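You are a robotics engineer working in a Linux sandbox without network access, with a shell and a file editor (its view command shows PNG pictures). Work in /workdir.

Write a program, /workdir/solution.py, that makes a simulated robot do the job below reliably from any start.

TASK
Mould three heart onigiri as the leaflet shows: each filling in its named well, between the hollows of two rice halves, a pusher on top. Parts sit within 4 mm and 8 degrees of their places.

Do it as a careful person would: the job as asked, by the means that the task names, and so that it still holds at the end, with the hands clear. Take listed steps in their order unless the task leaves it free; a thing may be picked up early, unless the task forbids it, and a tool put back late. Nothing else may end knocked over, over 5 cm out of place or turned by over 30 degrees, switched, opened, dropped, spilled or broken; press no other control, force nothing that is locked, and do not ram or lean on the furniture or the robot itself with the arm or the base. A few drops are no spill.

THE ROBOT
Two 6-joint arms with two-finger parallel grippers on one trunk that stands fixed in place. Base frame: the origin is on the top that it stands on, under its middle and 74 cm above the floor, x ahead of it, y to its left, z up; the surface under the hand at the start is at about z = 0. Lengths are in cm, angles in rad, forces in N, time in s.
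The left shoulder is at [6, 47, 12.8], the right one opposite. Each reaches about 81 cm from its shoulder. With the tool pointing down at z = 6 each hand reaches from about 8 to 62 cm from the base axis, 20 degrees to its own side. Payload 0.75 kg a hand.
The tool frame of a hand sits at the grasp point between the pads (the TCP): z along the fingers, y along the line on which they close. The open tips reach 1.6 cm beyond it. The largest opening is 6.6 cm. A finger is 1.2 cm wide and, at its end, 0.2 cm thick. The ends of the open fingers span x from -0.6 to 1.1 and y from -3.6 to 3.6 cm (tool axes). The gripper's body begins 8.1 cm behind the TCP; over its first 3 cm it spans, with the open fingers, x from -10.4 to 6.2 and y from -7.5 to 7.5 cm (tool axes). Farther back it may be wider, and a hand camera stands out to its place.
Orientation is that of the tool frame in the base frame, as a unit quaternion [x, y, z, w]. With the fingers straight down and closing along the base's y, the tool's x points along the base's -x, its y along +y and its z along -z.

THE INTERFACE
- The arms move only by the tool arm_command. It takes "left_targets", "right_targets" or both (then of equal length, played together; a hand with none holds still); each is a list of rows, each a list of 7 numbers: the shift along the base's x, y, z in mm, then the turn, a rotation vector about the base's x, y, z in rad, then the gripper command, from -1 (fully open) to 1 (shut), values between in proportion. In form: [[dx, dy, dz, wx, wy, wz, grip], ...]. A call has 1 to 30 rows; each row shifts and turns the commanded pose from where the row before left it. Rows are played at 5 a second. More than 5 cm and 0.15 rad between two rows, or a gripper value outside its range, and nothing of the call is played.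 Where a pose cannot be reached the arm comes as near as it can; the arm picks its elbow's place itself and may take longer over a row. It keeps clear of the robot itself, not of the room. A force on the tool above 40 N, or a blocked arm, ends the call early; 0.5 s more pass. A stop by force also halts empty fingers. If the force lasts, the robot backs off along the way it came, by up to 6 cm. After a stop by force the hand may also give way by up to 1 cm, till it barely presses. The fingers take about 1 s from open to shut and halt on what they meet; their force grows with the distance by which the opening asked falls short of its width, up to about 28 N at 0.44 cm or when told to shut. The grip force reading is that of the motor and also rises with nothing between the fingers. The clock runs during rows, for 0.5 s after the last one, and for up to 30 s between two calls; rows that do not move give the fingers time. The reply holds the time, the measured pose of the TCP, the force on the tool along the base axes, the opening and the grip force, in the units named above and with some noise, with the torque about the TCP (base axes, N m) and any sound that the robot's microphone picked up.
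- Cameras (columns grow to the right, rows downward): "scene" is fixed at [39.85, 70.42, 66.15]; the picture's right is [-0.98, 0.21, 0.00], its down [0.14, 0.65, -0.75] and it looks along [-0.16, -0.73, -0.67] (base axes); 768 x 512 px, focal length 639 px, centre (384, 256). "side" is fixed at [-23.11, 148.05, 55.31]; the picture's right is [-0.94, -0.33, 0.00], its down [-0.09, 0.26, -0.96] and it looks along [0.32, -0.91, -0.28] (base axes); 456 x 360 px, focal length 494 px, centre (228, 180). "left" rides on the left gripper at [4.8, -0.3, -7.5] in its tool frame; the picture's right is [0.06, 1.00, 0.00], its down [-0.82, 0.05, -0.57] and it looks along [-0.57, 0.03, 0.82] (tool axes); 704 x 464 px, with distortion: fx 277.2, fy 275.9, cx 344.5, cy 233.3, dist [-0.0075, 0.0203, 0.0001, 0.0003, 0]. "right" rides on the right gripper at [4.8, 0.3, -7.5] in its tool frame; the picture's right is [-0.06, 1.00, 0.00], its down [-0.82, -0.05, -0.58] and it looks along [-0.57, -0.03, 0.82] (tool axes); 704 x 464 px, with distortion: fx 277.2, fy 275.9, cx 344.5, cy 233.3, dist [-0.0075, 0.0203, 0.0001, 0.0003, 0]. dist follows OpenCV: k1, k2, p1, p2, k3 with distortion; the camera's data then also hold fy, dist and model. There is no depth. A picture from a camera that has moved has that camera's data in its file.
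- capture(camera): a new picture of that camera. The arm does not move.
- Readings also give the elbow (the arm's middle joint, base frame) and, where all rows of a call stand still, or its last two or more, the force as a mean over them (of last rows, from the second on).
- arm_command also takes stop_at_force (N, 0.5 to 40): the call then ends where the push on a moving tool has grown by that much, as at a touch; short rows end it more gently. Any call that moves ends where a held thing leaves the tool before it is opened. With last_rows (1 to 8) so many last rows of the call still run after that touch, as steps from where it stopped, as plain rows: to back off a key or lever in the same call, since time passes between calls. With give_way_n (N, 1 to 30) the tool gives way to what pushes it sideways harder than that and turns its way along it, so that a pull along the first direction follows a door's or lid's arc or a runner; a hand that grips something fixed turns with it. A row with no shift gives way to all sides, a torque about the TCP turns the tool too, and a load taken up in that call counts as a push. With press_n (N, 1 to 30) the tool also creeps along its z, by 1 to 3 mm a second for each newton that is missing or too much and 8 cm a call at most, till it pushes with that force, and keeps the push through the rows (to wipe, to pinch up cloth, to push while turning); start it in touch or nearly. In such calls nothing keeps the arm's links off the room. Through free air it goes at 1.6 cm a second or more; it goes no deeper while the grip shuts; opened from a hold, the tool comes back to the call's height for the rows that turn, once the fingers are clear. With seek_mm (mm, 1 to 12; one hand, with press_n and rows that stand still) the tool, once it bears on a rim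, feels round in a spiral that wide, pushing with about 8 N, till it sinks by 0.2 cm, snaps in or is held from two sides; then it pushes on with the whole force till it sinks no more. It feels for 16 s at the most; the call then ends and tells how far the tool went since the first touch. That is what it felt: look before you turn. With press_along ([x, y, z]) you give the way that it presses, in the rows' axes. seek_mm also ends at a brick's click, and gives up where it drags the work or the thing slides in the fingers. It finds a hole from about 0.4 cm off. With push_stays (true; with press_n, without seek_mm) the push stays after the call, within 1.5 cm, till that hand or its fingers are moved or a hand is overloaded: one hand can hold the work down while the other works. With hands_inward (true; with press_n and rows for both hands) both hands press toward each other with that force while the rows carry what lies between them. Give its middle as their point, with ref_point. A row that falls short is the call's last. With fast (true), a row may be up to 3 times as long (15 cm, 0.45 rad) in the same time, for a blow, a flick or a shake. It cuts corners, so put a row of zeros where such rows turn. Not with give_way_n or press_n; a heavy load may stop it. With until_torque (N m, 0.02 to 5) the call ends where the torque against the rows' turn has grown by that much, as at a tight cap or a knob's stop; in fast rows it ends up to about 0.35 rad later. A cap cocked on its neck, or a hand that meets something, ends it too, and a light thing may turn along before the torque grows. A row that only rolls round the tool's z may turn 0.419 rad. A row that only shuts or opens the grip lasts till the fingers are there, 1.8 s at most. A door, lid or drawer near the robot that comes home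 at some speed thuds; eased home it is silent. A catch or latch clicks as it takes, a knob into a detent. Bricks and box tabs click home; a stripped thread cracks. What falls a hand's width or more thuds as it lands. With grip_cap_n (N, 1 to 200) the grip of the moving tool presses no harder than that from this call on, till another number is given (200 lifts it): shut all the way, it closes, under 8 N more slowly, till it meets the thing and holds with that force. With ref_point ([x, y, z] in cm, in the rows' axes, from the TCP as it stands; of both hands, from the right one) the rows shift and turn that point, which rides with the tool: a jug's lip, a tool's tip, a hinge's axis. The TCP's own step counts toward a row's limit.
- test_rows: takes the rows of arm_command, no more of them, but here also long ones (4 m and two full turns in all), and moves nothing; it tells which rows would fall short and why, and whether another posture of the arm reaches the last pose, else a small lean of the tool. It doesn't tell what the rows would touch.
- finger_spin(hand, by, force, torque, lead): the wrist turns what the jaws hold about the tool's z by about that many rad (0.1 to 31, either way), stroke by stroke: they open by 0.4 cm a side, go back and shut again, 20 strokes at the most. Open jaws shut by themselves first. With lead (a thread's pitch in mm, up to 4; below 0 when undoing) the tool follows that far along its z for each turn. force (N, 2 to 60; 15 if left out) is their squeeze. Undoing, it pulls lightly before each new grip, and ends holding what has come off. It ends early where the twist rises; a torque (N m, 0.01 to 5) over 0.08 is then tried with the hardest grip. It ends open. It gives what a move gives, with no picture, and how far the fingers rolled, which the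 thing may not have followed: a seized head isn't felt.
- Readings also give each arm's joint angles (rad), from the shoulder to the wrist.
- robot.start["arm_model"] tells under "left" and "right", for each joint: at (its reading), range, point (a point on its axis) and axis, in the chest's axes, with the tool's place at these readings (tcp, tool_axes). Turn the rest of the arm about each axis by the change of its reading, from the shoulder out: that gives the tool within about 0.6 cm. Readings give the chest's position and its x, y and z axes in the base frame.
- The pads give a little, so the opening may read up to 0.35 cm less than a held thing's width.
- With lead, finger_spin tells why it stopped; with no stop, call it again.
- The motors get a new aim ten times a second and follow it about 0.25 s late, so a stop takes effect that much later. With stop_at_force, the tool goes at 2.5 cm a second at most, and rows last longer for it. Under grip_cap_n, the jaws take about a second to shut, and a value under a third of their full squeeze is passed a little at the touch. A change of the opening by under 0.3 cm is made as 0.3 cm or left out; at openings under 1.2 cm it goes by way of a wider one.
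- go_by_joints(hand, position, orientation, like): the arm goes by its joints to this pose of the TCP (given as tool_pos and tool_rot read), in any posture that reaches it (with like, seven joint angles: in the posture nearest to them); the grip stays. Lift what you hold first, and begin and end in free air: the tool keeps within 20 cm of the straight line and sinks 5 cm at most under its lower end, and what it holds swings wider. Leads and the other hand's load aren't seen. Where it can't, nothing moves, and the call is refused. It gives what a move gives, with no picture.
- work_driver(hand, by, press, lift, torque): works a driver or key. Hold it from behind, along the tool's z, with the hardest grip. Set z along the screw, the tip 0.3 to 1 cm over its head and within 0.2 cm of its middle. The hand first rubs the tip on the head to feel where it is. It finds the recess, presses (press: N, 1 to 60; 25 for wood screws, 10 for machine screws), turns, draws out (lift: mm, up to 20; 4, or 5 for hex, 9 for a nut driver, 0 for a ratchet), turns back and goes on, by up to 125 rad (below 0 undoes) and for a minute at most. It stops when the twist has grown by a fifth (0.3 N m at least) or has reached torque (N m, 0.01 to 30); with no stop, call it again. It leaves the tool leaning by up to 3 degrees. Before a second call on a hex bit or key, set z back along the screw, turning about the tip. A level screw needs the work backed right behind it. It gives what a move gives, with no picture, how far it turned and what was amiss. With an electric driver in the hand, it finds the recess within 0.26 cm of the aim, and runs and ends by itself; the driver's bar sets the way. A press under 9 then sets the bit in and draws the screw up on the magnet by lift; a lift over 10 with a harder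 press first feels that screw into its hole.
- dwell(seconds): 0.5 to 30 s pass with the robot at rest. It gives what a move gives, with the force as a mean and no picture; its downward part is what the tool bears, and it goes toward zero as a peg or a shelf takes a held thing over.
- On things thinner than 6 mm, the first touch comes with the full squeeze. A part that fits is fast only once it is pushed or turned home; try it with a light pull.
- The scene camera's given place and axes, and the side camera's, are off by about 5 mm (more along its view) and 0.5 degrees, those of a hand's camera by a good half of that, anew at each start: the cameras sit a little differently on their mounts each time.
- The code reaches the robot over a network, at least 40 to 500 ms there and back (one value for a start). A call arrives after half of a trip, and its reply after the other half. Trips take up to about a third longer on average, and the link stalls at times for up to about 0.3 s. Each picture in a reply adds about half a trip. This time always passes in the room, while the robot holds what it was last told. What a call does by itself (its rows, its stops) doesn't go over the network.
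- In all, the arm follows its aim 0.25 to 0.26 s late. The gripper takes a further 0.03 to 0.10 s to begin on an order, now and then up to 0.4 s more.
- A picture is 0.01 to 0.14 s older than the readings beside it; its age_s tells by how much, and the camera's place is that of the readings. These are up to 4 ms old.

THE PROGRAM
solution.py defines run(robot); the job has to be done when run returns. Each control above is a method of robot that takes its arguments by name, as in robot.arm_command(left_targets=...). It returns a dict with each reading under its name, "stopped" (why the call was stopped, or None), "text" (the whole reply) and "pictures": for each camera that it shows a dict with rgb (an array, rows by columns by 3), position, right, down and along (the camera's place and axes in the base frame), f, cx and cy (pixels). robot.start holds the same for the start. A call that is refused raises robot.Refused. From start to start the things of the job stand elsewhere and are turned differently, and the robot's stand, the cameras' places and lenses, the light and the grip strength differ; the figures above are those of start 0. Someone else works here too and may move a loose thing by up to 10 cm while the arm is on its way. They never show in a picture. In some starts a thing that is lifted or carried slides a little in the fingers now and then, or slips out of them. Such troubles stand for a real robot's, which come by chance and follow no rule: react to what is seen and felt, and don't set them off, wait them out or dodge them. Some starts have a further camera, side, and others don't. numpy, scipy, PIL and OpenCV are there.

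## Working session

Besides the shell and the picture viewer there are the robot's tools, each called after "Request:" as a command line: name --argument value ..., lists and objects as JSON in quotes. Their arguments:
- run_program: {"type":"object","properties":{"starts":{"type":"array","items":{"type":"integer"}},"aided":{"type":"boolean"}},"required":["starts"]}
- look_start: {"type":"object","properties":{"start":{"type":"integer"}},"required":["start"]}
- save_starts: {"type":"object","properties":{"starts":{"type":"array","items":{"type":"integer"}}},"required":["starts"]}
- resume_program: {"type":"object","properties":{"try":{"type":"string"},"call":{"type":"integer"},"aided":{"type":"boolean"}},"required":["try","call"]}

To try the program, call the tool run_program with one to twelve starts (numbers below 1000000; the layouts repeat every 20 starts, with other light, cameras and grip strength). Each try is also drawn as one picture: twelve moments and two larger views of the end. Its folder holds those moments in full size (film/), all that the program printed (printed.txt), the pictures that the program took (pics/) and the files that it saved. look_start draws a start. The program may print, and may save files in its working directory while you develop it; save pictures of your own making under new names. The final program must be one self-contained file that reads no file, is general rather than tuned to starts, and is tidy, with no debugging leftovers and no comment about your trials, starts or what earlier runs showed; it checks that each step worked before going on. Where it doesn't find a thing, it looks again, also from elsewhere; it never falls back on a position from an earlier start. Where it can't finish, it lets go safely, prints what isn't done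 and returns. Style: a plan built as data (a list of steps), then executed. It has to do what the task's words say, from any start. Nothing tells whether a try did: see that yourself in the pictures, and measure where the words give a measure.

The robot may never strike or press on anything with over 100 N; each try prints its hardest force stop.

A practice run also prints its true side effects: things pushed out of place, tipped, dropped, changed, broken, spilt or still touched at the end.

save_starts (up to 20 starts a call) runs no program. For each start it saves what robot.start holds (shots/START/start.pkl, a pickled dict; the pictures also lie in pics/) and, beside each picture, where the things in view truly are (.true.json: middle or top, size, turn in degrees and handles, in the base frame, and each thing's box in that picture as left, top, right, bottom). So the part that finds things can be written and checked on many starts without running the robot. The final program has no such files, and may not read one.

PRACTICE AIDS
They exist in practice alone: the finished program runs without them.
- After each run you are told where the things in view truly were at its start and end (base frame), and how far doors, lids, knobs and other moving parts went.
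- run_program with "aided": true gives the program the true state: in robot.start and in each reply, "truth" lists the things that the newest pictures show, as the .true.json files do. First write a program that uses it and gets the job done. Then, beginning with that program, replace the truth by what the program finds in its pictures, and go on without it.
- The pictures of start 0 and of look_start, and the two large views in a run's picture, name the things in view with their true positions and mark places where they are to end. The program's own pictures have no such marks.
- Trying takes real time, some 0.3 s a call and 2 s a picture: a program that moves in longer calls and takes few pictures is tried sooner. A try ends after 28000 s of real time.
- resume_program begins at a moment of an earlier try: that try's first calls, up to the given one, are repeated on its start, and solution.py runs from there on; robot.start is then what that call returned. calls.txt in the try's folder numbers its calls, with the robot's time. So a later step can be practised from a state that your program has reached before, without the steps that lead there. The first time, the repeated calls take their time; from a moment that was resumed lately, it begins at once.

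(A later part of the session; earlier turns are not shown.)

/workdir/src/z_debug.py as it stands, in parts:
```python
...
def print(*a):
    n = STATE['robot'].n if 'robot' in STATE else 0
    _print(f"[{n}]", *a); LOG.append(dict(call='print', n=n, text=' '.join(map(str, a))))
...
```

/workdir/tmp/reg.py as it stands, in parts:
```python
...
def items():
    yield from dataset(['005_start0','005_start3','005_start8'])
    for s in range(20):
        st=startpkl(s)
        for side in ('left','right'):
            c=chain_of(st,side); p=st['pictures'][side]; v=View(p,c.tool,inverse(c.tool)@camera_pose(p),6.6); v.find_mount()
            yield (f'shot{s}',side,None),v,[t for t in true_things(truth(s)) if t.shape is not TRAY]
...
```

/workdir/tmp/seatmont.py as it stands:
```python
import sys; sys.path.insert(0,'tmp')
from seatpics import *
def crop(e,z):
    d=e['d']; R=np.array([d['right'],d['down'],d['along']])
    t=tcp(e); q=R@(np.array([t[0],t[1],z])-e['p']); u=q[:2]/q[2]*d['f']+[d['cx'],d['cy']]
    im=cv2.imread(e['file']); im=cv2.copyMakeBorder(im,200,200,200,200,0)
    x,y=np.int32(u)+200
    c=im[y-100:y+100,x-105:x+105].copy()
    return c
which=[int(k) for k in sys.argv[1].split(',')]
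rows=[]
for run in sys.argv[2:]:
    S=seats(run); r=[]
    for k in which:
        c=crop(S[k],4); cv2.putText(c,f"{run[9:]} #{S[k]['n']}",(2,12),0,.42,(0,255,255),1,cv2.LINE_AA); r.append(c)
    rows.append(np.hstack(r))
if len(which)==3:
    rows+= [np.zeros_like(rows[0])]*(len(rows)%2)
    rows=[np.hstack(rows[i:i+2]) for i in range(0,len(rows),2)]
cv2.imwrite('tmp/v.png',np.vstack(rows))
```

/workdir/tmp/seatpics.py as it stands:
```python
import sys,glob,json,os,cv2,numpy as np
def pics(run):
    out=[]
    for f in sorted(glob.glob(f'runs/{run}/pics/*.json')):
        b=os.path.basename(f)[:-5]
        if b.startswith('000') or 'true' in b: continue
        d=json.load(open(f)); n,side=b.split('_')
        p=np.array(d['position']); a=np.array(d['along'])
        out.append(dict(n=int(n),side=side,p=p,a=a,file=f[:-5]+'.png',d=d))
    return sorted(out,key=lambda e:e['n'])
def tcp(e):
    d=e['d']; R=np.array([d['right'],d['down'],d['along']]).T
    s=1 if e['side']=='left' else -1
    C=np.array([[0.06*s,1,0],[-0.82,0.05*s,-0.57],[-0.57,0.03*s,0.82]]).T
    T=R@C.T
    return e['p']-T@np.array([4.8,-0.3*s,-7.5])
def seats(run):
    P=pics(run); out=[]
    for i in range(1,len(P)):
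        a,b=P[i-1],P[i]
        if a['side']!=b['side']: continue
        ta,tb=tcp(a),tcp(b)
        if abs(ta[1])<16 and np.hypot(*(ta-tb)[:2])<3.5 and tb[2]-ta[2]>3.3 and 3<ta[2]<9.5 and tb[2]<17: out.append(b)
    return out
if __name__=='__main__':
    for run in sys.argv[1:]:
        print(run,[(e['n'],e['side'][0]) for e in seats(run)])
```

View /workdir/tmp/v.png

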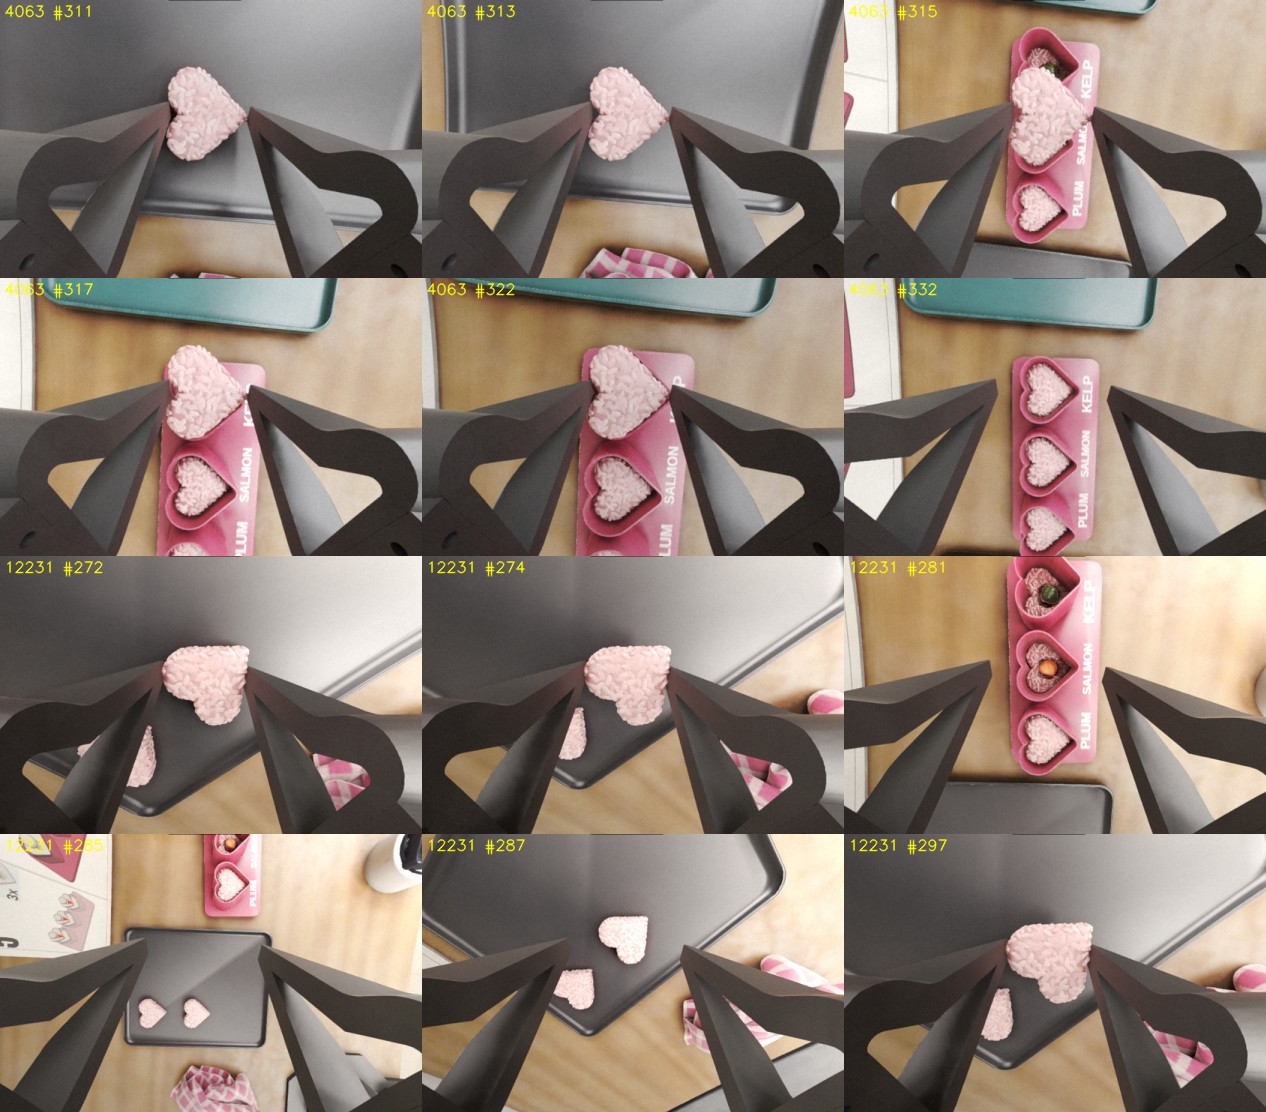

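Request:
run_program --starts '[13252,14273,15294,16315,17336,18357,19378,20399,431208,552143,673331,794567]' --aided false

```text
start 13252: the program ran to its end; ended at 537 s after 402 calls; force stops 0; side effects: none; picture: runs/013_start13252/film.png
truly, at the start (base frame, cm): triple heart mould middle [33.9, 0.9, 2.6], turned -29.0 degrees; rice heart half middle [26.1, 20.3, 1.2], turned -88.0 degrees; rice heart half middle [26.5, 29.9, 1.2], turned 83.0 degrees; plum filling middle [32.9, -22.5, 1.2], turned -85.0 degrees; heart pusher middle [25.5, -33.1, 2.2], turned -91.0 degrees; rice heart half middle [34.4, 20.0, 1.2], turned -97.0 degrees; rice heart half middle [34.8, 29.5, 1.2], turned 90.0 degrees; salmon filling middle [39.9, -21.9, 1.2], turned -85.0 degrees; heart pusher middle [33.3, -30.4, 2.2], turned -95.0 degrees; rice heart half middle [42.7, 19.6, 1.2], turned -90.0 degrees; rice heart half middle [43.1, 29.2, 1.2], turned 92.0 degrees; kelp filling middle [25.9, -23.2, 1.2], turned -85.0 degrees; heart pusher middle [42.1, -31.5, 2.2], turned -78.0 degrees; teal filling tray middle [33.5, -28.3, 0.7], turned -85.0 degrees; black rice tray middle [34.7, 24.7, 0.7], turned -92.0 degrees; onigiri leaflet middle [61.3, -4.4, 13.3], turned -89.0 degrees
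truly, at the end (base frame, cm): triple heart mould middle [33.9, 0.9, 2.6], turned -29.0 degrees; rice heart half middle [27.7, 5.2, 1.8], turned -28.0 degrees; rice heart half middle [27.8, 5.1, 3.4], turned 151.0 degrees; plum filling middle [27.9, 5.2, 2.5], turned -65.0 degrees; heart pusher middle [40.7, -2.1, 6.0], turned -29.0 degrees; rice heart half middle [34.1, 1.6, 1.8], turned -30.0 degrees; rice heart half middle [34.2, 1.7, 3.4], turned 150.0 degrees; salmon filling middle [34.2, 1.5, 2.5], turned -58.0 degrees; heart pusher middle [34.3, 1.5, 6.0], turned -29.0 degrees; rice heart half middle [40.6, -2.0, 1.8], turned -29.0 degrees; rice heart half middle [40.7, -2.0, 3.4], turned 150.0 degrees; heart pusher middle [27.8, 5.2, 6.0], turned -30.0 degrees; napkin middle [31.1, 45.6, 2.3], its own corners [[32.0, 44.0, 0.1], [40.3, 47.2, 0.2], [25.2, 47.5, 5.3], [21.7, 49.9, 0.1]], 15% lying open; teal filling tray middle [33.5, -28.3, 0.7], turned -85.0 degrees; black rice tray middle [34.7, 24.7, 0.7], turned -92.0 degrees
the upper half is not where it was

start 14273: the program ran to its end; ended at 595 s after 408 calls; force stops 0; side effects: none; picture: runs/013_start14273/film.png
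truly, at the start (base frame, cm): triple heart mould middle [29.9, -1.9, 2.6], turned -178.0 degrees; rice heart half middle [27.1, 19.7, 1.2], turned -86.0 degrees; rice heart half middle [27.0, 29.3, 1.2], turned 85.0 degrees; plum filling middle [33.4, -24.1, 1.2], turned -102.0 degrees; heart pusher middle [26.1, -32.7, 2.2], turned -93.0 degrees; rice heart half middle [35.4, 19.7, 1.2], turned -95.0 degrees; rice heart half middle [35.3, 29.3, 1.2], turned 92.0 degrees; salmon filling middle [40.9, -22.1, 1.2], turned -87.0 degrees; heart pusher middle [34.7, -34.0, 2.2], turned 94.0 degrees; rice heart half middle [43.7, 19.7, 1.2], turned -88.0 degrees; rice heart half middle [43.6, 29.3, 1.2], turned 94.0 degrees; kelp filling middle [26.9, -22.9, 1.2], turned -87.0 degrees; heart pusher middle [42.7, -31.8, 2.2], turned -80.0 degrees; black rice tray middle [35.4, 24.5, 0.7], turned -90.0 degrees; teal filling tray middle [34.2, -28.3, 0.7], turned -87.0 degrees; onigiri leaflet middle [61.4, -2.6, 13.3], turned -90.0 degrees
truly, at the end (base frame, cm): triple heart mould middle [29.9, -1.9, 2.6], turned -178.0 degrees; rice heart half middle [22.6, -2.9, 1.8], turned -178.0 degrees; rice heart half middle [22.5, -3.0, 3.4], turned 1.0 degrees; plum filling middle [37.3, -2.4, 2.5], turned -86.0 degrees; heart pusher middle [29.9, -2.7, 6.0], turned -178.0 degrees; rice heart half middle [30.0, -2.7, 1.8], turned -177.0 degrees; rice heart half middle [29.9, -2.6, 3.4], turned 3.0 degrees; salmon filling middle [29.9, -2.6, 2.5], turned -73.0 degrees; heart pusher middle [37.3, -2.4, 6.0], turned -178.0 degrees; rice heart half middle [37.3, -2.4, 1.8], turned -180.0 degrees; rice heart half middle [37.3, -2.4, 3.4], turned 3.0 degrees; kelp filling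 middle [22.4, -2.9, 2.5], turned -71.0 degrees; heart pusher middle [22.5, -2.9, 6.0], turned -177.0 degrees; napkin middle [31.1, 45.6, 2.3], its own corners [[32.0, 44.0, 0.1], [40.3, 47.2, 0.2], [25.2, 47.5, 5.3], [21.7, 49.9, 0.1]], 15% lying open; teal filling tray middle [34.2, -28.3, 0.7], turned -87.0 degrees; black rice tray middle [35.4, 24.5, 0.7], turned -90.0 degrees

start 15294: the program ran to its end; ended at 605 s after 429 calls; force stops 0; side effects: none; picture: runs/013_start15294/film.png
truly, at the start (base frame, cm): triple heart mould middle [32.2, -3.2, 2.6], turned -82.0 degrees; rice heart half middle [25.6, 18.8, 1.2], turned -81.0 degrees; rice heart half middle [24.8, 28.4, 1.2], turned 90.0 degrees; plum filling middle [35.4, -22.7, 1.2], turned -90.0 degrees; heart pusher middle [27.1, -32.5, 2.2], turned -96.0 degrees; rice heart half middle [33.9, 19.5, 1.2], turned -90.0 degrees; rice heart half middle [33.0, 29.1, 1.2], turned 97.0 degrees; salmon filling middle [42.4, -22.7, 1.2], turned -90.0 degrees; heart pusher middle [34.5, -33.5, 2.2], turned 173.0 degrees; rice heart half middle [42.1, 20.2, 1.2], turned -83.0 degrees; rice heart half middle [41.3, 29.8, 1.2], turned 99.0 degrees; kelp filling middle [28.4, -22.7, 1.2], turned -90.0 degrees; heart pusher middle [43.7, -32.5, 2.2], turned -83.0 degrees; teal filling tray middle [35.4, -28.5, 0.7], turned -90.0 degrees; black rice tray middle [33.5, 24.3, 0.7], turned -85.0 degrees; onigiri leaflet middle [61.2, -2.0, 13.3], turned -89.0 degrees
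truly, at the end (base frame, cm): triple heart mould middle [32.2, -3.3, 2.6], turned -82.0 degrees; rice heart half middle [31.8, 4.1, 3.4], turned 98.0 degrees; heart pusher middle [32.0, 4.2, 6.0], turned -82.0 degrees; rice heart half middle [34.1, -10.4, 1.8], turned -82.0 degrees; rice heart half middle [33.0, -3.1, 3.4], turned 98.0 degrees; heart pusher middle [34.1, -10.4, 6.0], turned -81.0 degrees; rice heart half middle [32.9, -3.2, 1.8], turned -83.0 degrees; rice heart half middle [34.0, -10.5, 3.4], turned 98.0 degrees; heart pusher middle [33.0, -3.2, 6.0], turned -82.0 degrees; napkin middle [31.2, 45.6, 2.3], its own corners [[32.0, 44.0, 0.1], [40.3, 47.2, 0.2], [25.2, 47.5, 5.3], [21.7, 49.9, 0.1]], 15% lying open; teal filling tray middle [35.4, -28.5, 0.7], turned -90.0 degrees; black rice tray middle [33.5, 24.3, 0.7], turned -85.0 degrees

start 16315: the program ran to its end; ended at 621 s after 388 calls; force stops 0; side effects: none; picture: runs/013_start16315/film.png
truly, at the start (base frame, cm): triple heart mould middle [28.1, -1.5, 2.6], turned -82.0 degrees; rice heart half middle [25.3, 19.6, 1.2], turned -84.0 degrees; rice heart half middle [24.9, 29.2, 1.2], turned 87.0 degrees; plum filling middle [35.4, -22.7, 1.2], turned -90.0 degrees; heart pusher middle [27.1, -32.5, 2.2], turned -96.0 degrees; rice heart half middle [33.6, 19.9, 1.2], turned -93.0 degrees; rice heart half middle [33.2, 29.5, 1.2], turned 94.0 degrees; salmon filling middle [42.4, -22.7, 1.2], turned -90.0 degrees; heart pusher middle [35.4, -32.5, 2.2], turned -87.0 degrees; rice heart half middle [41.9, 20.2, 1.2], turned -86.0 degrees; rice heart half middle [41.5, 29.8, 1.2], turned 96.0 degrees; kelp filling middle [28.4, -22.7, 1.2], turned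 -90.0 degrees; heart pusher middle [43.7, -32.5, 2.2], turned -83.0 degrees; teal filling tray middle [35.4, -28.5, 0.7], turned -90.0 degrees; black rice tray middle [33.4, 24.7, 0.7], turned -88.0 degrees; onigiri leaflet middle [60.9, -3.3, 13.3], turned -88.0 degrees
truly, at the end (base frame, cm): triple heart mould middle [28.1, -1.5, 2.6], turned -82.0 degrees; rice heart half middle [27.7, 5.9, 1.8], turned -82.0 degrees; rice heart half middle [27.6, 5.9, 3.4], turned 99.0 degrees; heart pusher middle [27.7, 5.9, 6.0], turned -82.0 degrees; rice heart half middle [29.9, -8.6, 1.8], turned -82.0 degrees; rice heart half middle [28.9, -1.5, 3.4], turned 98.0 degrees; salmon filling middle [28.9, -1.3, 2.5], turned -27.0 degrees; heart pusher middle [28.8, -1.4, 6.0], turned -82.0 degrees; rice heart half middle [28.8, -1.3, 1.8], turned -82.0 degrees; rice heart half middle [30.0, -8.7, 3.4], turned 101.0 degrees; kelp filling middle [29.8, -8.8, 2.5], turned -76.0 degrees; heart pusher middle [30.0, -8.7, 6.0], turned -81.0 degrees; napkin middle [31.2, 45.6, 2.3], its own corners [[32.0, 44.0, 0.1], [40.3, 47.2, 0.2], [25.2, 47.5, 5.3], [21.7, 49.9, 0.1]], 15% lying open; teal filling tray middle [35.4, -28.5, 0.7], turned -90.0 degrees; black rice tray middle [33.4, 24.7, 0.7], turned -88.0 degrees
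the pusher is not where it was

start 17336: the program ran to its end; ended at 562 s after 436 calls; force stops 0; side effects: none; picture: runs/013_start17336/film.png
truly, at the start (base frame, cm): triple heart mould middle [36.4, -6.2, 2.6], turned -78.0 degrees; rice heart half middle [27.1, 14.7, 1.2], turned -86.0 degrees; rice heart half middle [27.1, 24.3, 1.2], turned 85.0 degrees; plum filling middle [32.9, -27.7, 1.2], turned -84.0 degrees; heart pusher middle [25.6, -38.2, 2.2], turned -90.0 degrees; rice heart half middle [35.4, 14.7, 1.2], turned -95.0 degrees; rice heart half middle [35.4, 24.3, 1.2], turned 92.0 degrees; salmon filling middle [39.9, -27.0, 1.2], turned -84.0 degrees; heart pusher middle [33.8, -37.4, 2.2], turned -81.0 degrees; rice heart half middle [43.7, 14.7, 1.2], turned -88.0 degrees; rice heart half middle [43.7, 24.3, 1.2], turned 94.0 degrees; kelp filling middle [25.9, -28.3, 1.2], turned -84.0 degrees; heart pusher middle [42.1, -36.6, 2.2], turned -77.0 degrees; black rice tray middle [35.4, 19.5, 0.7], turned -90.0 degrees; teal filling tray middle [33.5, -33.4, 0.7], turned -84.0 degrees; onigiri leaflet middle [61.7, -5.6, 13.3], turned -89.0 degrees
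truly, at the end (base frame, cm): triple heart mould middle [36.5, -6.2, 2.6], turned -78.0 degrees; rice heart half middle [35.7, 1.2, 1.8], turned -78.0 degrees; rice heart half middle [38.7, -13.2, 3.4], turned 103.0 degrees; heart pusher middle [35.8, 1.2, 6.0], turned -78.0 degrees; rice heart half middle [35.7, 1.4, 3.4], turned 101.0 degrees; heart pusher middle [37.1, -6.0, 6.0], turned -79.0 degrees; rice heart half middle [37.2, -5.9, 1.8], turned -80.0 degrees; rice heart half middle [37.2, -5.9, 3.4], turned 102.0 degrees; heart pusher middle [38.8, -13.3, 6.0], turned -78.0 degrees; napkin middle [31.1, 40.6, 2.3], its own corners [[32.0, 39.0, 0.1], [40.3, 42.2, 0.1], [25.2, 42.5, 5.3], [21.7, 44.9, 0.1]], 15% lying open; teal filling tray middle [33.5, -33.4, 0.7], turned -84.0 degrees; black rice tray middle [35.4, 19.5, 0.7], turned -90.0 degrees
the upper half is not where it was

start 18357: the program ran to its end; ended at 507 s after 402 calls; force stops 0; side effects: none; picture: runs/013_start18357/film.png
truly, at the start (base frame, cm): triple heart mould middle [36.9, -2.5, 2.6], turned -89.0 degrees; rice heart half middle [26.0, 20.0, 1.2], turned -83.0 degrees; rice heart half middle [25.4, 29.5, 1.2], turned 88.0 degrees; plum filling middle [33.5, -22.6, 1.2], turned -87.0 degrees; heart pusher middle [25.8, -32.9, 2.2], turned -93.0 degrees; rice heart half middle [34.3, 20.5, 1.2], turned -92.0 degrees; rice heart half middle [33.7, 30.0, 1.2], turned 95.0 degrees; salmon filling middle [40.5, -22.2, 1.2], turned -87.0 degrees; heart pusher middle [34.6, -29.9, 2.2], turned -105.0 degrees; rice heart half middle [42.6, 21.0, 1.2], turned -85.0 degrees; rice heart half middle [42.0, 30.5, 1.2], turned 97.0 degrees; kelp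 filling middle [26.5, -23.0, 1.2], turned -87.0 degrees; heart pusher middle [42.3, -31.9, 2.2], turned -80.0 degrees; black rice tray middle [34.0, 25.2, 0.7], turned -87.0 degrees; teal filling tray middle [33.8, -28.4, 0.7], turned -87.0 degrees; onigiri leaflet middle [61.0, 2.4, 13.3], turned -92.0 degrees
truly, at the end (base frame, cm): triple heart mould middle [36.9, -2.5, 2.6], turned -89.0 degrees; rice heart half middle [37.4, 4.9, 1.8], turned -89.0 degrees; rice heart half middle [37.5, 4.8, 3.4], turned 90.0 degrees; heart pusher middle [37.6, 4.9, 6.0], turned -90.0 degrees; rice heart half middle [37.7, -10.0, 1.8], turned -89.0 degrees; rice heart half middle [37.8, -9.9, 3.4], turned 90.0 degrees; heart pusher middle [37.6, -2.6, 6.0], turned -89.0 degrees; rice heart half middle [37.5, -2.5, 1.8], turned -89.0 degrees; rice heart half middle [37.6, -2.4, 3.4], turned 92.0 degrees; heart pusher middle [37.7, -9.9, 6.0], turned -89.0 degrees; napkin middle [31.2, 45.6, 2.2], its own corners [[32.0, 44.0, 0.1], [40.3, 47.2, 0.2], [25.3, 47.9, 5.0], [21.7, 49.9, 0.1]], 15% lying open; teal filling tray middle [33.8, -28.4, 0.7], turned -87.0 degrees; black rice tray middle [34.0, 25.3, 0.7], turned -87.0 degrees

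start 19378: the program ran to its end; ended at 521 s after 406 calls; force stops 0; side effects: none; picture: runs/013_start19378/film.png
truly, at the start (base frame, cm): triple heart mould middle [32.7, -3.0, 2.6], turned -90.0 degrees; rice heart half middle [25.2, 20.7, 1.2], turned -89.0 degrees; rice heart half middle [25.7, 30.3, 1.2], turned 82.0 degrees; plum filling middle [34.8, -23.2, 1.2], turned -95.0 degrees; heart pusher middle [25.7, -32.2, 2.2], turned -101.0 degrees; rice heart half middle [33.4, 20.3, 1.2], turned -98.0 degrees; rice heart half middle [34.0, 29.8, 1.2], turned 89.0 degrees; salmon filling middle [41.8, -23.7, 1.2], turned -95.0 degrees; heart pusher middle [34.0, -32.9, 2.2], turned -92.0 degrees; rice heart half middle [41.7, 19.8, 1.2], turned -91.0 degrees; rice heart half middle [42.3, 29.4, 1.2], turned 91.0 degrees; kelp filling middle [27.9, -22.6, 1.2], turned -95.0 degrees; heart pusher middle [42.3, -33.6, 2.2], turned -88.0 degrees; black rice tray middle [33.8, 25.0, 0.7], turned -93.0 degrees; teal filling tray middle [34.4, -28.9, 0.7], turned -95.0 degrees; onigiri leaflet middle [60.4, -3.6, 13.3], turned -90.0 degrees
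truly, at the end (base frame, cm): triple heart mould middle [32.7, -3.0, 2.6], turned -90.0 degrees; rice heart half middle [33.5, 4.4, 1.8], turned -91.0 degrees; rice heart half middle [33.5, -10.4, 3.4], turned 89.0 degrees; plum filling middle [33.4, 4.4, 2.5], turned -34.0 degrees; heart pusher middle [33.5, 4.4, 6.0], turned -90.0 degrees; rice heart half middle [33.5, -10.4, 1.8], turned -91.0 degrees; rice heart half middle [33.4, 4.3, 3.4], turned 90.0 degrees; salmon filling middle [33.3, -3.0, 2.5], turned -60.0 degrees; heart pusher middle [33.5, -3.1, 6.0], turned -91.0 degrees; rice heart half middle [33.4, -3.0, 1.8], turned -90.0 degrees; rice heart half middle [33.4, -3.2, 3.4], turned 90.0 degrees; heart pusher middle [33.4, -10.4, 6.0], turned -90.0 degrees; napkin middle [31.1, 45.6, 2.3], its own corners [[32.0, 44.0, 0.1], [40.3, 47.2, 0.1], [25.2, 47.5, 5.3], [21.7, 49.9, 0.1]], 15% lying open; teal filling tray middle [34.4, -28.9, 0.7], turned -95.0 degrees; black rice tray middle [33.8, 25.0, 0.7], turned -93.0 degrees
the left arm stopped: stopped in row 4 (left hand): the held thing left the tool; the commanded pose is now the measured one

start 20399: the program ran to its end; ended at 528 s after 419 calls; force stops 0; side effects: none; picture: runs/013_start20399/film.png
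truly, at the start (base frame, cm): triple heart mould middle [37.0, -0.3, 2.6], turned -91.0 degrees; rice heart half middle [25.4, 19.8, 1.2], turned -86.0 degrees; rice heart half middle [25.3, 29.4, 1.2], turned 85.0 degrees; plum filling middle [34.9, -23.2, 1.2], turned -90.0 degrees; heart pusher middle [26.5, -33.0, 2.2], turned -96.0 degrees; rice heart half middle [33.7, 19.9, 1.2], turned -95.0 degrees; rice heart half middle [33.6, 29.5, 1.2], turned 92.0 degrees; salmon filling middle [41.9, -23.3, 1.2], turned -90.0 degrees; heart pusher middle [34.8, -33.0, 2.2], turned -87.0 degrees; rice heart half middle [42.0, 19.9, 1.2], turned -88.0 degrees; rice heart half middle [41.9, 29.5, 1.2], turned 94.0 degrees; kelp filling middle [27.9, -23.2, 1.2], turned -90.0 degrees; heart pusher middle [43.1, -33.1, 2.2], turned -83.0 degrees; teal filling tray middle [34.9, -29.0, 0.7], turned -90.0 degrees; black rice tray middle [33.7, 24.7, 0.7], turned -90.0 degrees; onigiri leaflet middle [60.8, -1.1, 13.3], turned -91.0 degrees
truly, at the end (base frame, cm): triple heart mould middle [37.0, -0.3, 2.6], turned -91.0 degrees; rice heart half middle [37.8, 7.3, 1.8], turned -91.0 degrees; rice heart half middle [37.9, 7.0, 3.4], turned 89.0 degrees; heart pusher middle [37.9, 7.2, 6.0], turned -90.0 degrees; rice heart half middle [37.8, -7.6, 1.8], turned -92.0 degrees; rice heart half middle [37.8, -0.3, 3.4], turned 89.0 degrees; salmon filling middle [37.8, -0.3, 2.5], turned -71.0 degrees; heart pusher middle [37.9, -0.2, 6.0], turned -90.0 degrees; rice heart half middle [37.8, -0.3, 1.8], turned -92.0 degrees; rice heart half middle [37.9, -7.7, 3.4], turned 90.0 degrees; heart pusher middle [37.7, -7.6, 6.0], turned -91.0 degrees; napkin middle [31.2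, 45.6, 2.3], its own corners [[32.0, 44.0, 0.1], [40.3, 47.2, 0.2], [25.2, 47.5, 5.3], [21.7, 49.9, 0.1]], 15% lying open; teal filling tray middle [34.9, -29.0, 0.7], turned -90.0 degrees; black rice tray middle [33.7, 24.7, 0.7], turned -90.0 degrees

start 431208: the program ran to its end; ended at 506 s after 389 calls; force stops 0; side effects: none; picture: runs/013_start431208/film.png
truly, at the start (base frame, cm): triple heart mould middle [31.2, -3.5, 2.6], turned 170.0 degrees; rice heart half middle [25.9, 20.5, 1.2], turned -89.0 degrees; rice heart half middle [26.3, 30.1, 1.2], turned 82.0 degrees; plum filling middle [34.6, -24.4, 1.2], turned -89.0 degrees; heart pusher middle [26.4, -34.3, 2.2], turned -95.0 degrees; rice heart half middle [34.2, 20.1, 1.2], turned -98.0 degrees; rice heart half middle [34.6, 29.7, 1.2], turned 89.0 degrees; salmon filling middle [41.6, -24.3, 1.2], turned -89.0 degrees; heart pusher middle [34.7, -34.2, 2.2], turned -86.0 degrees; rice heart half middle [42.4, 19.7, 1.2], turned -91.0 degrees; rice heart half middle [42.9, 29.3, 1.2], turned 91.0 degrees; kelp filling middle [27.6, -24.5, 1.2], turned -89.0 degrees; heart pusher middle [43.0, -34.1, 2.2], turned -82.0 degrees; teal filling tray middle [34.7, -30.2, 0.7], turned -89.0 degrees; black rice tray middle [34.4, 24.9, 0.7], turned -93.0 degrees; onigiri leaflet middle [61.1, -3.6, 13.3], turned -90.0 degrees
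truly, at the end (base frame, cm): triple heart mould middle [31.2, -3.6, 2.6], turned 170.0 degrees; rice heart half middle [23.8, -3.2, 1.8], turned 170.0 degrees; rice heart half middle [23.7, -3.0, 3.4], turned -11.0 degrees; heart pusher middle [38.3, -5.7, 6.0], turned 170.0 degrees; rice heart half middle [31.1, -4.4, 1.8], turned 169.0 degrees; rice heart half middle [31.0, -4.3, 3.4], turned -9.0 degrees; salmon filling middle [31.0, -4.4, 2.5], turned -85.0 degrees; heart pusher middle [31.0, -4.3, 6.0], turned 171.0 degrees; rice heart half middle [38.3, -5.6, 1.8], turned 170.0 degrees; rice heart half middle [38.2, -5.6, 3.4], turned -11.0 degrees; heart pusher middle [23.7, -3.0, 6.0], turned 171.0 degrees; napkin middle [31.2, 45.6, 2.3], its own corners [[32.0, 44.0, 0.1], [40.3, 47.2, 0.2], [25.2, 47.5, 5.3], [21.7, 49.9, 0.1]], 15% lying open; teal filling tray middle [34.7, -30.2, 0.7], turned -89.0 degrees; black rice tray middle [34.4, 24.9, 0.7], turned -93.0 degrees

start 552143: the program ran to its end; ended at 523 s after 394 calls; force stops 0; side effects: none; picture: runs/013_start552143/film.png
truly, at the start (base frame, cm): triple heart mould middle [31.9, -1.7, 2.6], turned -88.0 degrees; rice heart half middle [24.7, 20.0, 1.2], turned -90.0 degrees; rice heart half middle [25.4, 29.6, 1.2], turned 81.0 degrees; plum filling middle [35.4, -22.7, 1.2], turned -90.0 degrees; heart pusher middle [27.1, -32.5, 2.2], turned -96.0 degrees; rice heart half middle [33.0, 19.4, 1.2], turned -99.0 degrees; rice heart half middle [33.6, 29.0, 1.2], turned 88.0 degrees; salmon filling middle [42.4, -22.7, 1.2], turned -90.0 degrees; heart pusher middle [34.7, -30.3, 2.2], turned 138.0 degrees; rice heart half middle [41.3, 18.9, 1.2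], turned -92.0 degrees; rice heart half middle [41.9, 28.5, 1.2], turned 90.0 degrees; kelp filling middle [28.4, -22.7, 1.2], turned -90.0 degrees; heart pusher middle [43.7, -32.5, 2.2], turned -83.0 degrees; teal filling tray middle [35.4, -28.5, 0.7], turned -90.0 degrees; black rice tray middle [33.4, 24.2, 0.7], turned -94.0 degrees; onigiri leaflet middle [60.2, -1.4, 13.3], turned -90.0 degrees
truly, at the end (base frame, cm): triple heart mould middle [31.9, -1.7, 2.6], turned -88.0 degrees; rice heart half middle [32.4, 5.7, 1.8], turned -88.0 degrees; rice heart half middle [32.3, 5.6, 3.4], turned 92.0 degrees; heart pusher middle [32.3, 5.7, 6.0], turned -88.0 degrees; rice heart half middle [32.7, -1.7, 1.8], turned -87.0 degrees; rice heart half middle [33.0, -9.0, 3.4], turned 94.0 degrees; salmon filling middle [32.8, -1.7, 2.5], turned -74.0 degrees; heart pusher middle [32.9, -9.1, 6.0], turned -88.0 degrees; rice heart half middle [32.9, -9.0, 1.8], turned -88.0 degrees; rice heart half middle [32.6, -1.8, 3.4], turned 89.0 degrees; kelp filling middle [32.8, -9.1, 2.5], turned -136.0 degrees; heart pusher middle [32.7, -1.7, 6.0], turned -88.0 degrees; napkin middle [31.2, 45.6, 2.2], its own corners [[32.0, 44.0, 0.1], [40.3, 47.2, 0.2], [25.3, 48.1, 4.9], [21.7, 49.9, 0.1]], 15% lying open; teal filling tray middle [35.4, -28.5, 0.7], turned -90.0 degrees; black rice tray middle [33.4, 24.2, 0.7], turned -94.0 degrees

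start 673331: the program ran to its end; ended at 524 s after 384 calls; force stops 0; side effects: none; picture: runs/013_start673331/film.png
truly, at the start (base frame, cm): triple heart mould middle [29.6, -1.2, 2.6], turned -88.0 degrees; rice heart half middle [27.1, 19.7, 1.2], turned -86.0 degrees; rice heart half middle [27.1, 29.3, 1.2], turned 85.0 degrees; plum filling middle [33.4, -22.6, 1.2], turned -87.0 degrees; heart pusher middle [25.6, -32.8, 2.2], turned -93.0 degrees; rice heart half middle [35.1, 22.2, 1.2], turned 6.0 degrees; rice heart half middle [35.4, 29.3, 1.2], turned 92.0 degrees; salmon filling middle [40.4, -22.2, 1.2], turned -87.0 degrees; heart pusher middle [33.9, -32.4, 2.2], turned -84.0 degrees; rice heart half middle [43.7, 19.7, 1.2], turned -88.0 degrees; rice heart half middle [43.7, 29.3, 1.2], turned 94.0 degrees; kelp filling middle [26.4, -23.0, 1.2], turned -87.0 degrees; heart pusher middle [42.2, -31.9, 2.2], turned -80.0 degrees; black rice tray middle [35.4, 24.5, 0.7], turned -90.0 degrees; teal filling tray middle [33.7, -28.4, 0.7], turned -87.0 degrees; onigiri leaflet middle [61.0, -1.9, 13.3], turned -92.0 degrees
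truly, at the end (base frame, cm): triple heart mould middle [29.6, -1.2, 2.6], turned -88.0 degrees; rice heart half middle [30.1, 6.3, 1.8], turned -88.0 degrees; rice heart half middle [30.1, 6.2, 3.4], turned 92.0 degrees; plum filling middle [30.1, 6.3, 2.5], turned -46.0 degrees; heart pusher middle [30.0, 6.2, 6.0], turned -88.0 degrees; rice heart half middle [30.5, -1.2, 1.8], turned -86.0 degrees; rice heart half middle [30.4, -1.0, 3.4], turned 94.0 degrees; salmon filling middle [30.5, -1.1, 2.5], turned -47.0 degrees; heart pusher middle [30.4, -1.2, 6.0], turned -88.0 degrees; rice heart half middle [30.7, -8.4, 1.8], turned -89.0 degrees; rice heart half middle [30.6, -8.4, 3.4], turned 91.0 degrees; kelp filling middle [30.7, -8.6, 2.5], turned -77.0 degrees; heart pusher middle [30.7, -8.6, 6.0], turned -87.0 degrees; napkin middle [31.2, 45.6, 2.3], its own corners [[32.0, 44.0, 0.1], [40.3, 47.2, 0.2], [25.2, 47.5, 5.3], [21.7, 49.9, 0.1]], 15% lying open; teal filling tray middle [33.7, -28.4, 0.7], turned -87.0 degrees; black rice tray middle [35.4, 24.5, 0.7], turned -90.0 degrees
the upper half is not where it was

start 794567: the program ran to its end; ended at 527 s after 395 calls; force stops 0; side effects: none; picture: runs/013_start794567/film.png
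truly, at the start (base frame, cm): triple heart mould middle [34.9, -2.8, 2.6], turned -93.0 degrees; rice heart half middle [25.0, 20.3, 1.2], turned -85.0 degrees; rice heart half middle [24.8, 29.9, 1.2], turned 86.0 degrees; plum filling middle [36.5, -24.2, 1.2], turned -54.0 degrees; heart pusher middle [27.1, -32.5, 2.2], turned -96.0 degrees; rice heart half middle [33.1, 19.1, 1.2], turned 16.0 degrees; rice heart half middle [33.1, 30.0, 1.2], turned 93.0 degrees; salmon filling middle [42.4, -22.7, 1.2], turned -90.0 degrees; heart pusher middle [35.4, -32.5, 2.2], turned -87.0 degrees; rice heart half middle [41.6, 20.6, 1.2], turned -87.0 degrees; rice heart half middle [41.4, 30.2, 1.2], turned 95.0 degrees; kelp filling middle [28.4, -22.7, 1.2], turned -90.0 degrees; heart pusher middle [43.7, -32.5, 2.2], turned -83.0 degrees; black rice tray middle [33.2, 25.2, 0.7], turned -89.0 degrees; teal filling tray middle [35.4, -28.5, 0.7], turned -90.0 degrees; onigiri leaflet middle [62.1, -6.3, 13.3], turned -90.0 degrees
truly, at the end (base frame, cm): triple heart mould middle [34.9, -2.8, 2.6], turned -93.0 degrees; rice heart half middle [36.1, 4.5, 1.8], turned -94.0 degrees; rice heart half middle [36.3, 4.4, 3.4], turned 87.0 degrees; plum filling middle [36.1, 4.4, 2.5], turned 12.0 degrees; heart pusher middle [36.1, 4.5, 6.0], turned -93.0 degrees; rice heart half middle [35.7, -2.9, 1.8], turned -94.0 degrees; rice heart half middle [35.2, -10.1, 3.4], turned 87.0 degrees; heart pusher middle [35.7, -2.8, 6.0], turned -93.0 degrees; rice heart half middle [35.1, -10.2, 1.8], turned -94.0 degrees; rice heart half middle [35.6, -2.9, 3.4], turned 87.0 degrees; kelp filling middle [35.1, -10.3, 2.5], turned -88.0 degrees; heart pusher middle [35.3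, -10.2, 6.0], turned -92.0 degrees; napkin middle [31.2, 45.6, 2.2], its own corners [[32.0, 44.0, 0.1], [40.3, 47.2, 0.2], [25.3, 47.9, 5.1], [21.7, 49.9, 0.1]], 15% lying open; teal filling tray middle [35.4, -28.5, 0.7], turned -90.0 degrees; black rice tray middle [33.2, 25.2, 0.7], turned -89.0 degrees
```

```bash
cd /workdir; cat > tmp/meas13.py <<'EOF'
import numpy as np
D={
13252:((33.9,0.9,-29),[(27.7,5.2,1.8,-28),(27.8,5.1,3.4,151),(27.9,5.2,2.5,0),(40.7,-2.1,6,-29),(34.1,1.6,1.8,-30),(34.2,1.7,3.4,150),(34.2,1.5,2.5,0),(34.3,1.5,6,-29),(40.6,-2.0,1.8,-29),(40.7,-2.0,3.4,150),(27.8,5.2,6,-30)]),
14273:((29.9,-1.9,-178),[(22.6,-2.9,1.8,-178),(22.5,-3.0,3.4,1),(37.3,-2.4,2.5,0),(29.9,-2.7,6,-178),(30,-2.7,1.8,-177),(29.9,-2.6,3.4,3),(29.9,-2.6,2.5,0),(37.3,-2.4,6,-178),(37.3,-2.4,1.8,-180),(37.3,-2.4,3.4,3),(22.4,-2.9,2.5,0),(22.5,-2.9,6,-177)]),
15294:((32.2,-3.3,-82),[(31.8,4.1,3.4,98),(32,4.2,6,-82),(34.1,-10.4,1.8,-82),(33,-3.1,3.4,98),(34.1,-10.4,6,-81),(32.9,-3.2,1.8,-83),(34,-10.5,3.4,98),(33,-3.2,6,-82)]),
16315:((28.1,-1.5,-82),[(27.7,5.9,1.8,-82),(27.6,5.9,3.4,99),(27.7,5.9,6,-82),(29.9,-8.6,1.8,-82),(28.9,-1.5,3.4,98),(28.9,-1.3,2.5,0),(28.8,-1.4,6,-82),(28.8,-1.3,1.8,-82),(30,-8.7,3.4,101),(29.8,-8.8,2.5,0),(30,-8.7,6,-81)]),
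17336:((36.5,-6.2,-78),[(35.7,1.2,1.8,-78),(38.7,-13.2,3.4,103),(35.8,1.2,6,-78),(35.7,1.4,3.4,101),(37.1,-6,6,-79),(37.2,-5.9,1.8,-80),(37.2,-5.9,3.4,102),(38.8,-13.3,6,-78)]),
18357:((36.9,-2.5,-89),[(37.4,4.9,1.8,-89),(37.5,4.8,3.4,90),(37.6,4.9,6,-90),(37.7,-10,1.8,-89),(37.8,-9.9,3.4,90),(37.6,-2.6,6,-89),(37.5,-2.5,1.8,-89),(37.6,-2.4,3.4,92),(37.7,-9.9,6,-89)]),
19378:((32.7,-3,-90),[(33.5,4.4,1.8,-91),(33.5,-10.4,3.4,89),(33.4,4.4,2.5,0),(33.5,4.4,6,-90),(33.5,-10.4,1.8,-91),(33.4,4.3,3.4,90),(33.3,-3,2.5,0),(33.5,-3.1,6,-91),(33.4,-3,1.8,-90),(33.4,-3.2,3.4,90),(33.4,-10.4,6,-90)]),
20399:((37,-.3,-91),[(37.8,7.3,1.8,-91),(37.9,7,3.4,89),(37.9,7.2,6,-90),(37.8,-7.6,1.8,-92),(37.8,-.3,3.4,89),(37.8,-.3,2.5,0),(37.9,-.2,6,-90),(37.8,-.3,1.8,-92),(37.9,-7.7,3.4,90),(37.7,-7.6,6,-91)]),
431208:((31.2,-3.6,170),[(23.8,-3.2,1.8,170),(23.7,-3,3.4,-11),(38.3,-5.7,6,170),(31.1,-4.4,1.8,169),(31,-4.3,3.4,-9),(31,-4.4,2.5,0),(31,-4.3,6,171),(38.3,-5.6,1.8,170),(38.2,-5.6,3.4,-11),(23.7,-3,6,171)]),
552143:((31.9,-1.7,-88),[(32.4,5.7,1.8,-88),(32.3,5.6,3.4,92),(32.3,5.7,6,-88),(32.7,-1.7,1.8,-87),(33,-9,3.4,94),(32.8,-1.7,2.5,0),(32.9,-9.1,6,-88),(32.9,-9,1.8,-88),(32.6,-1.8,3.4,89),(32.8,-9.1,2.5,0),(32.7,-1.7,6,-88)]),
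673331:((29.6,-1.2,-88),[(30.1,6.3,1.8,-88),(30.1,6.2,3.4,92),(30.1,6.3,2.5,0),(30,6.2,6,-88),(30.5,-1.2,1.8,-86),(30.4,-1,3.4,94),(30.5,-1.1,2.5,0),(30.4,-1.2,6,-88),(30.7,-8.4,1.8,-89),(30.6,-8.4,3.4,91),(30.7,-8.6,2.5,0),(30.7,-8.6,6,-87)]),
794567:((34.9,-2.8,-93),[(36.1,4.5,1.8,-94),(36.3,4.4,3.4,87),(36.1,4.4,2.5,0),(36.1,4.5,6,-93),(35.7,-2.9,1.8,-94),(35.2,-10.1,3.4,87),(35.7,-2.8,6,-93),(35.1,-10.2,1.8,-94),(35.6,-2.9,3.4,87),(35.1,-10.3,2.5,0),(35.3,-10.2,6,-92)])}
for s,((x,y,a),P) in D.items():
    c,n=np.cos(np.radians(a)),np.sin(np.radians(a)); W=np.array([[x+c*7.39*k-n*.745,y+n*7.39*k+c*.745] for k in (-1,0,1)])
    d=[np.hypot(*(W-p[:2]).T).min() for p in P]
    t=[abs((p[3]-a-(180 if p[2]==3.4 else 0)+180)%360-180) for p in P if p[2]!=2.5]
    print(s,len(P),'listed; worst %.1f mm, %d deg'%(10*max(d),max(t)))
EOF
python tmp/meas13.py; python tmp/seatpics.py $(ls runs | grep ^013) | awk '{print $1, gsub(/\(/,"")}'; python tmp/seatmont.py 3,4,5 $(ls runs | grep ^013); cmp solution.py runs/013_start794567/solution.py && echo same
```

```text
13252 11 listed; worst 1.7 mm, 1 deg
14273 12 listed; worst 1.4 mm, 2 deg
15294 8 listed; worst 1.8 mm, 1 deg
16315 11 listed; worst 2.1 mm, 3 deg
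17336 8 listed; worst 2.2 mm, 2 deg
18357 9 listed; worst 1.5 mm, 1 deg
19378 11 listed; worst 2.1 mm, 1 deg
20399 10 listed; worst 2.8 mm, 1 deg
431208 10 listed; worst 1.5 mm, 1 deg
552143 11 listed; worst 1.6 mm, 3 deg
673331 12 listed; worst 1.9 mm, 2 deg
794567 11 listed; worst 3.0 mm, 1 deg
013_start13252 12
013_start14273 12
013_start15294 12
013_start16315 12
013_start17336 11
013_start18357 12
013_start19378 12
013_start20399 12
013_start431208 12
013_start552143 12
013_start673331 12
013_start794567 12
same
```

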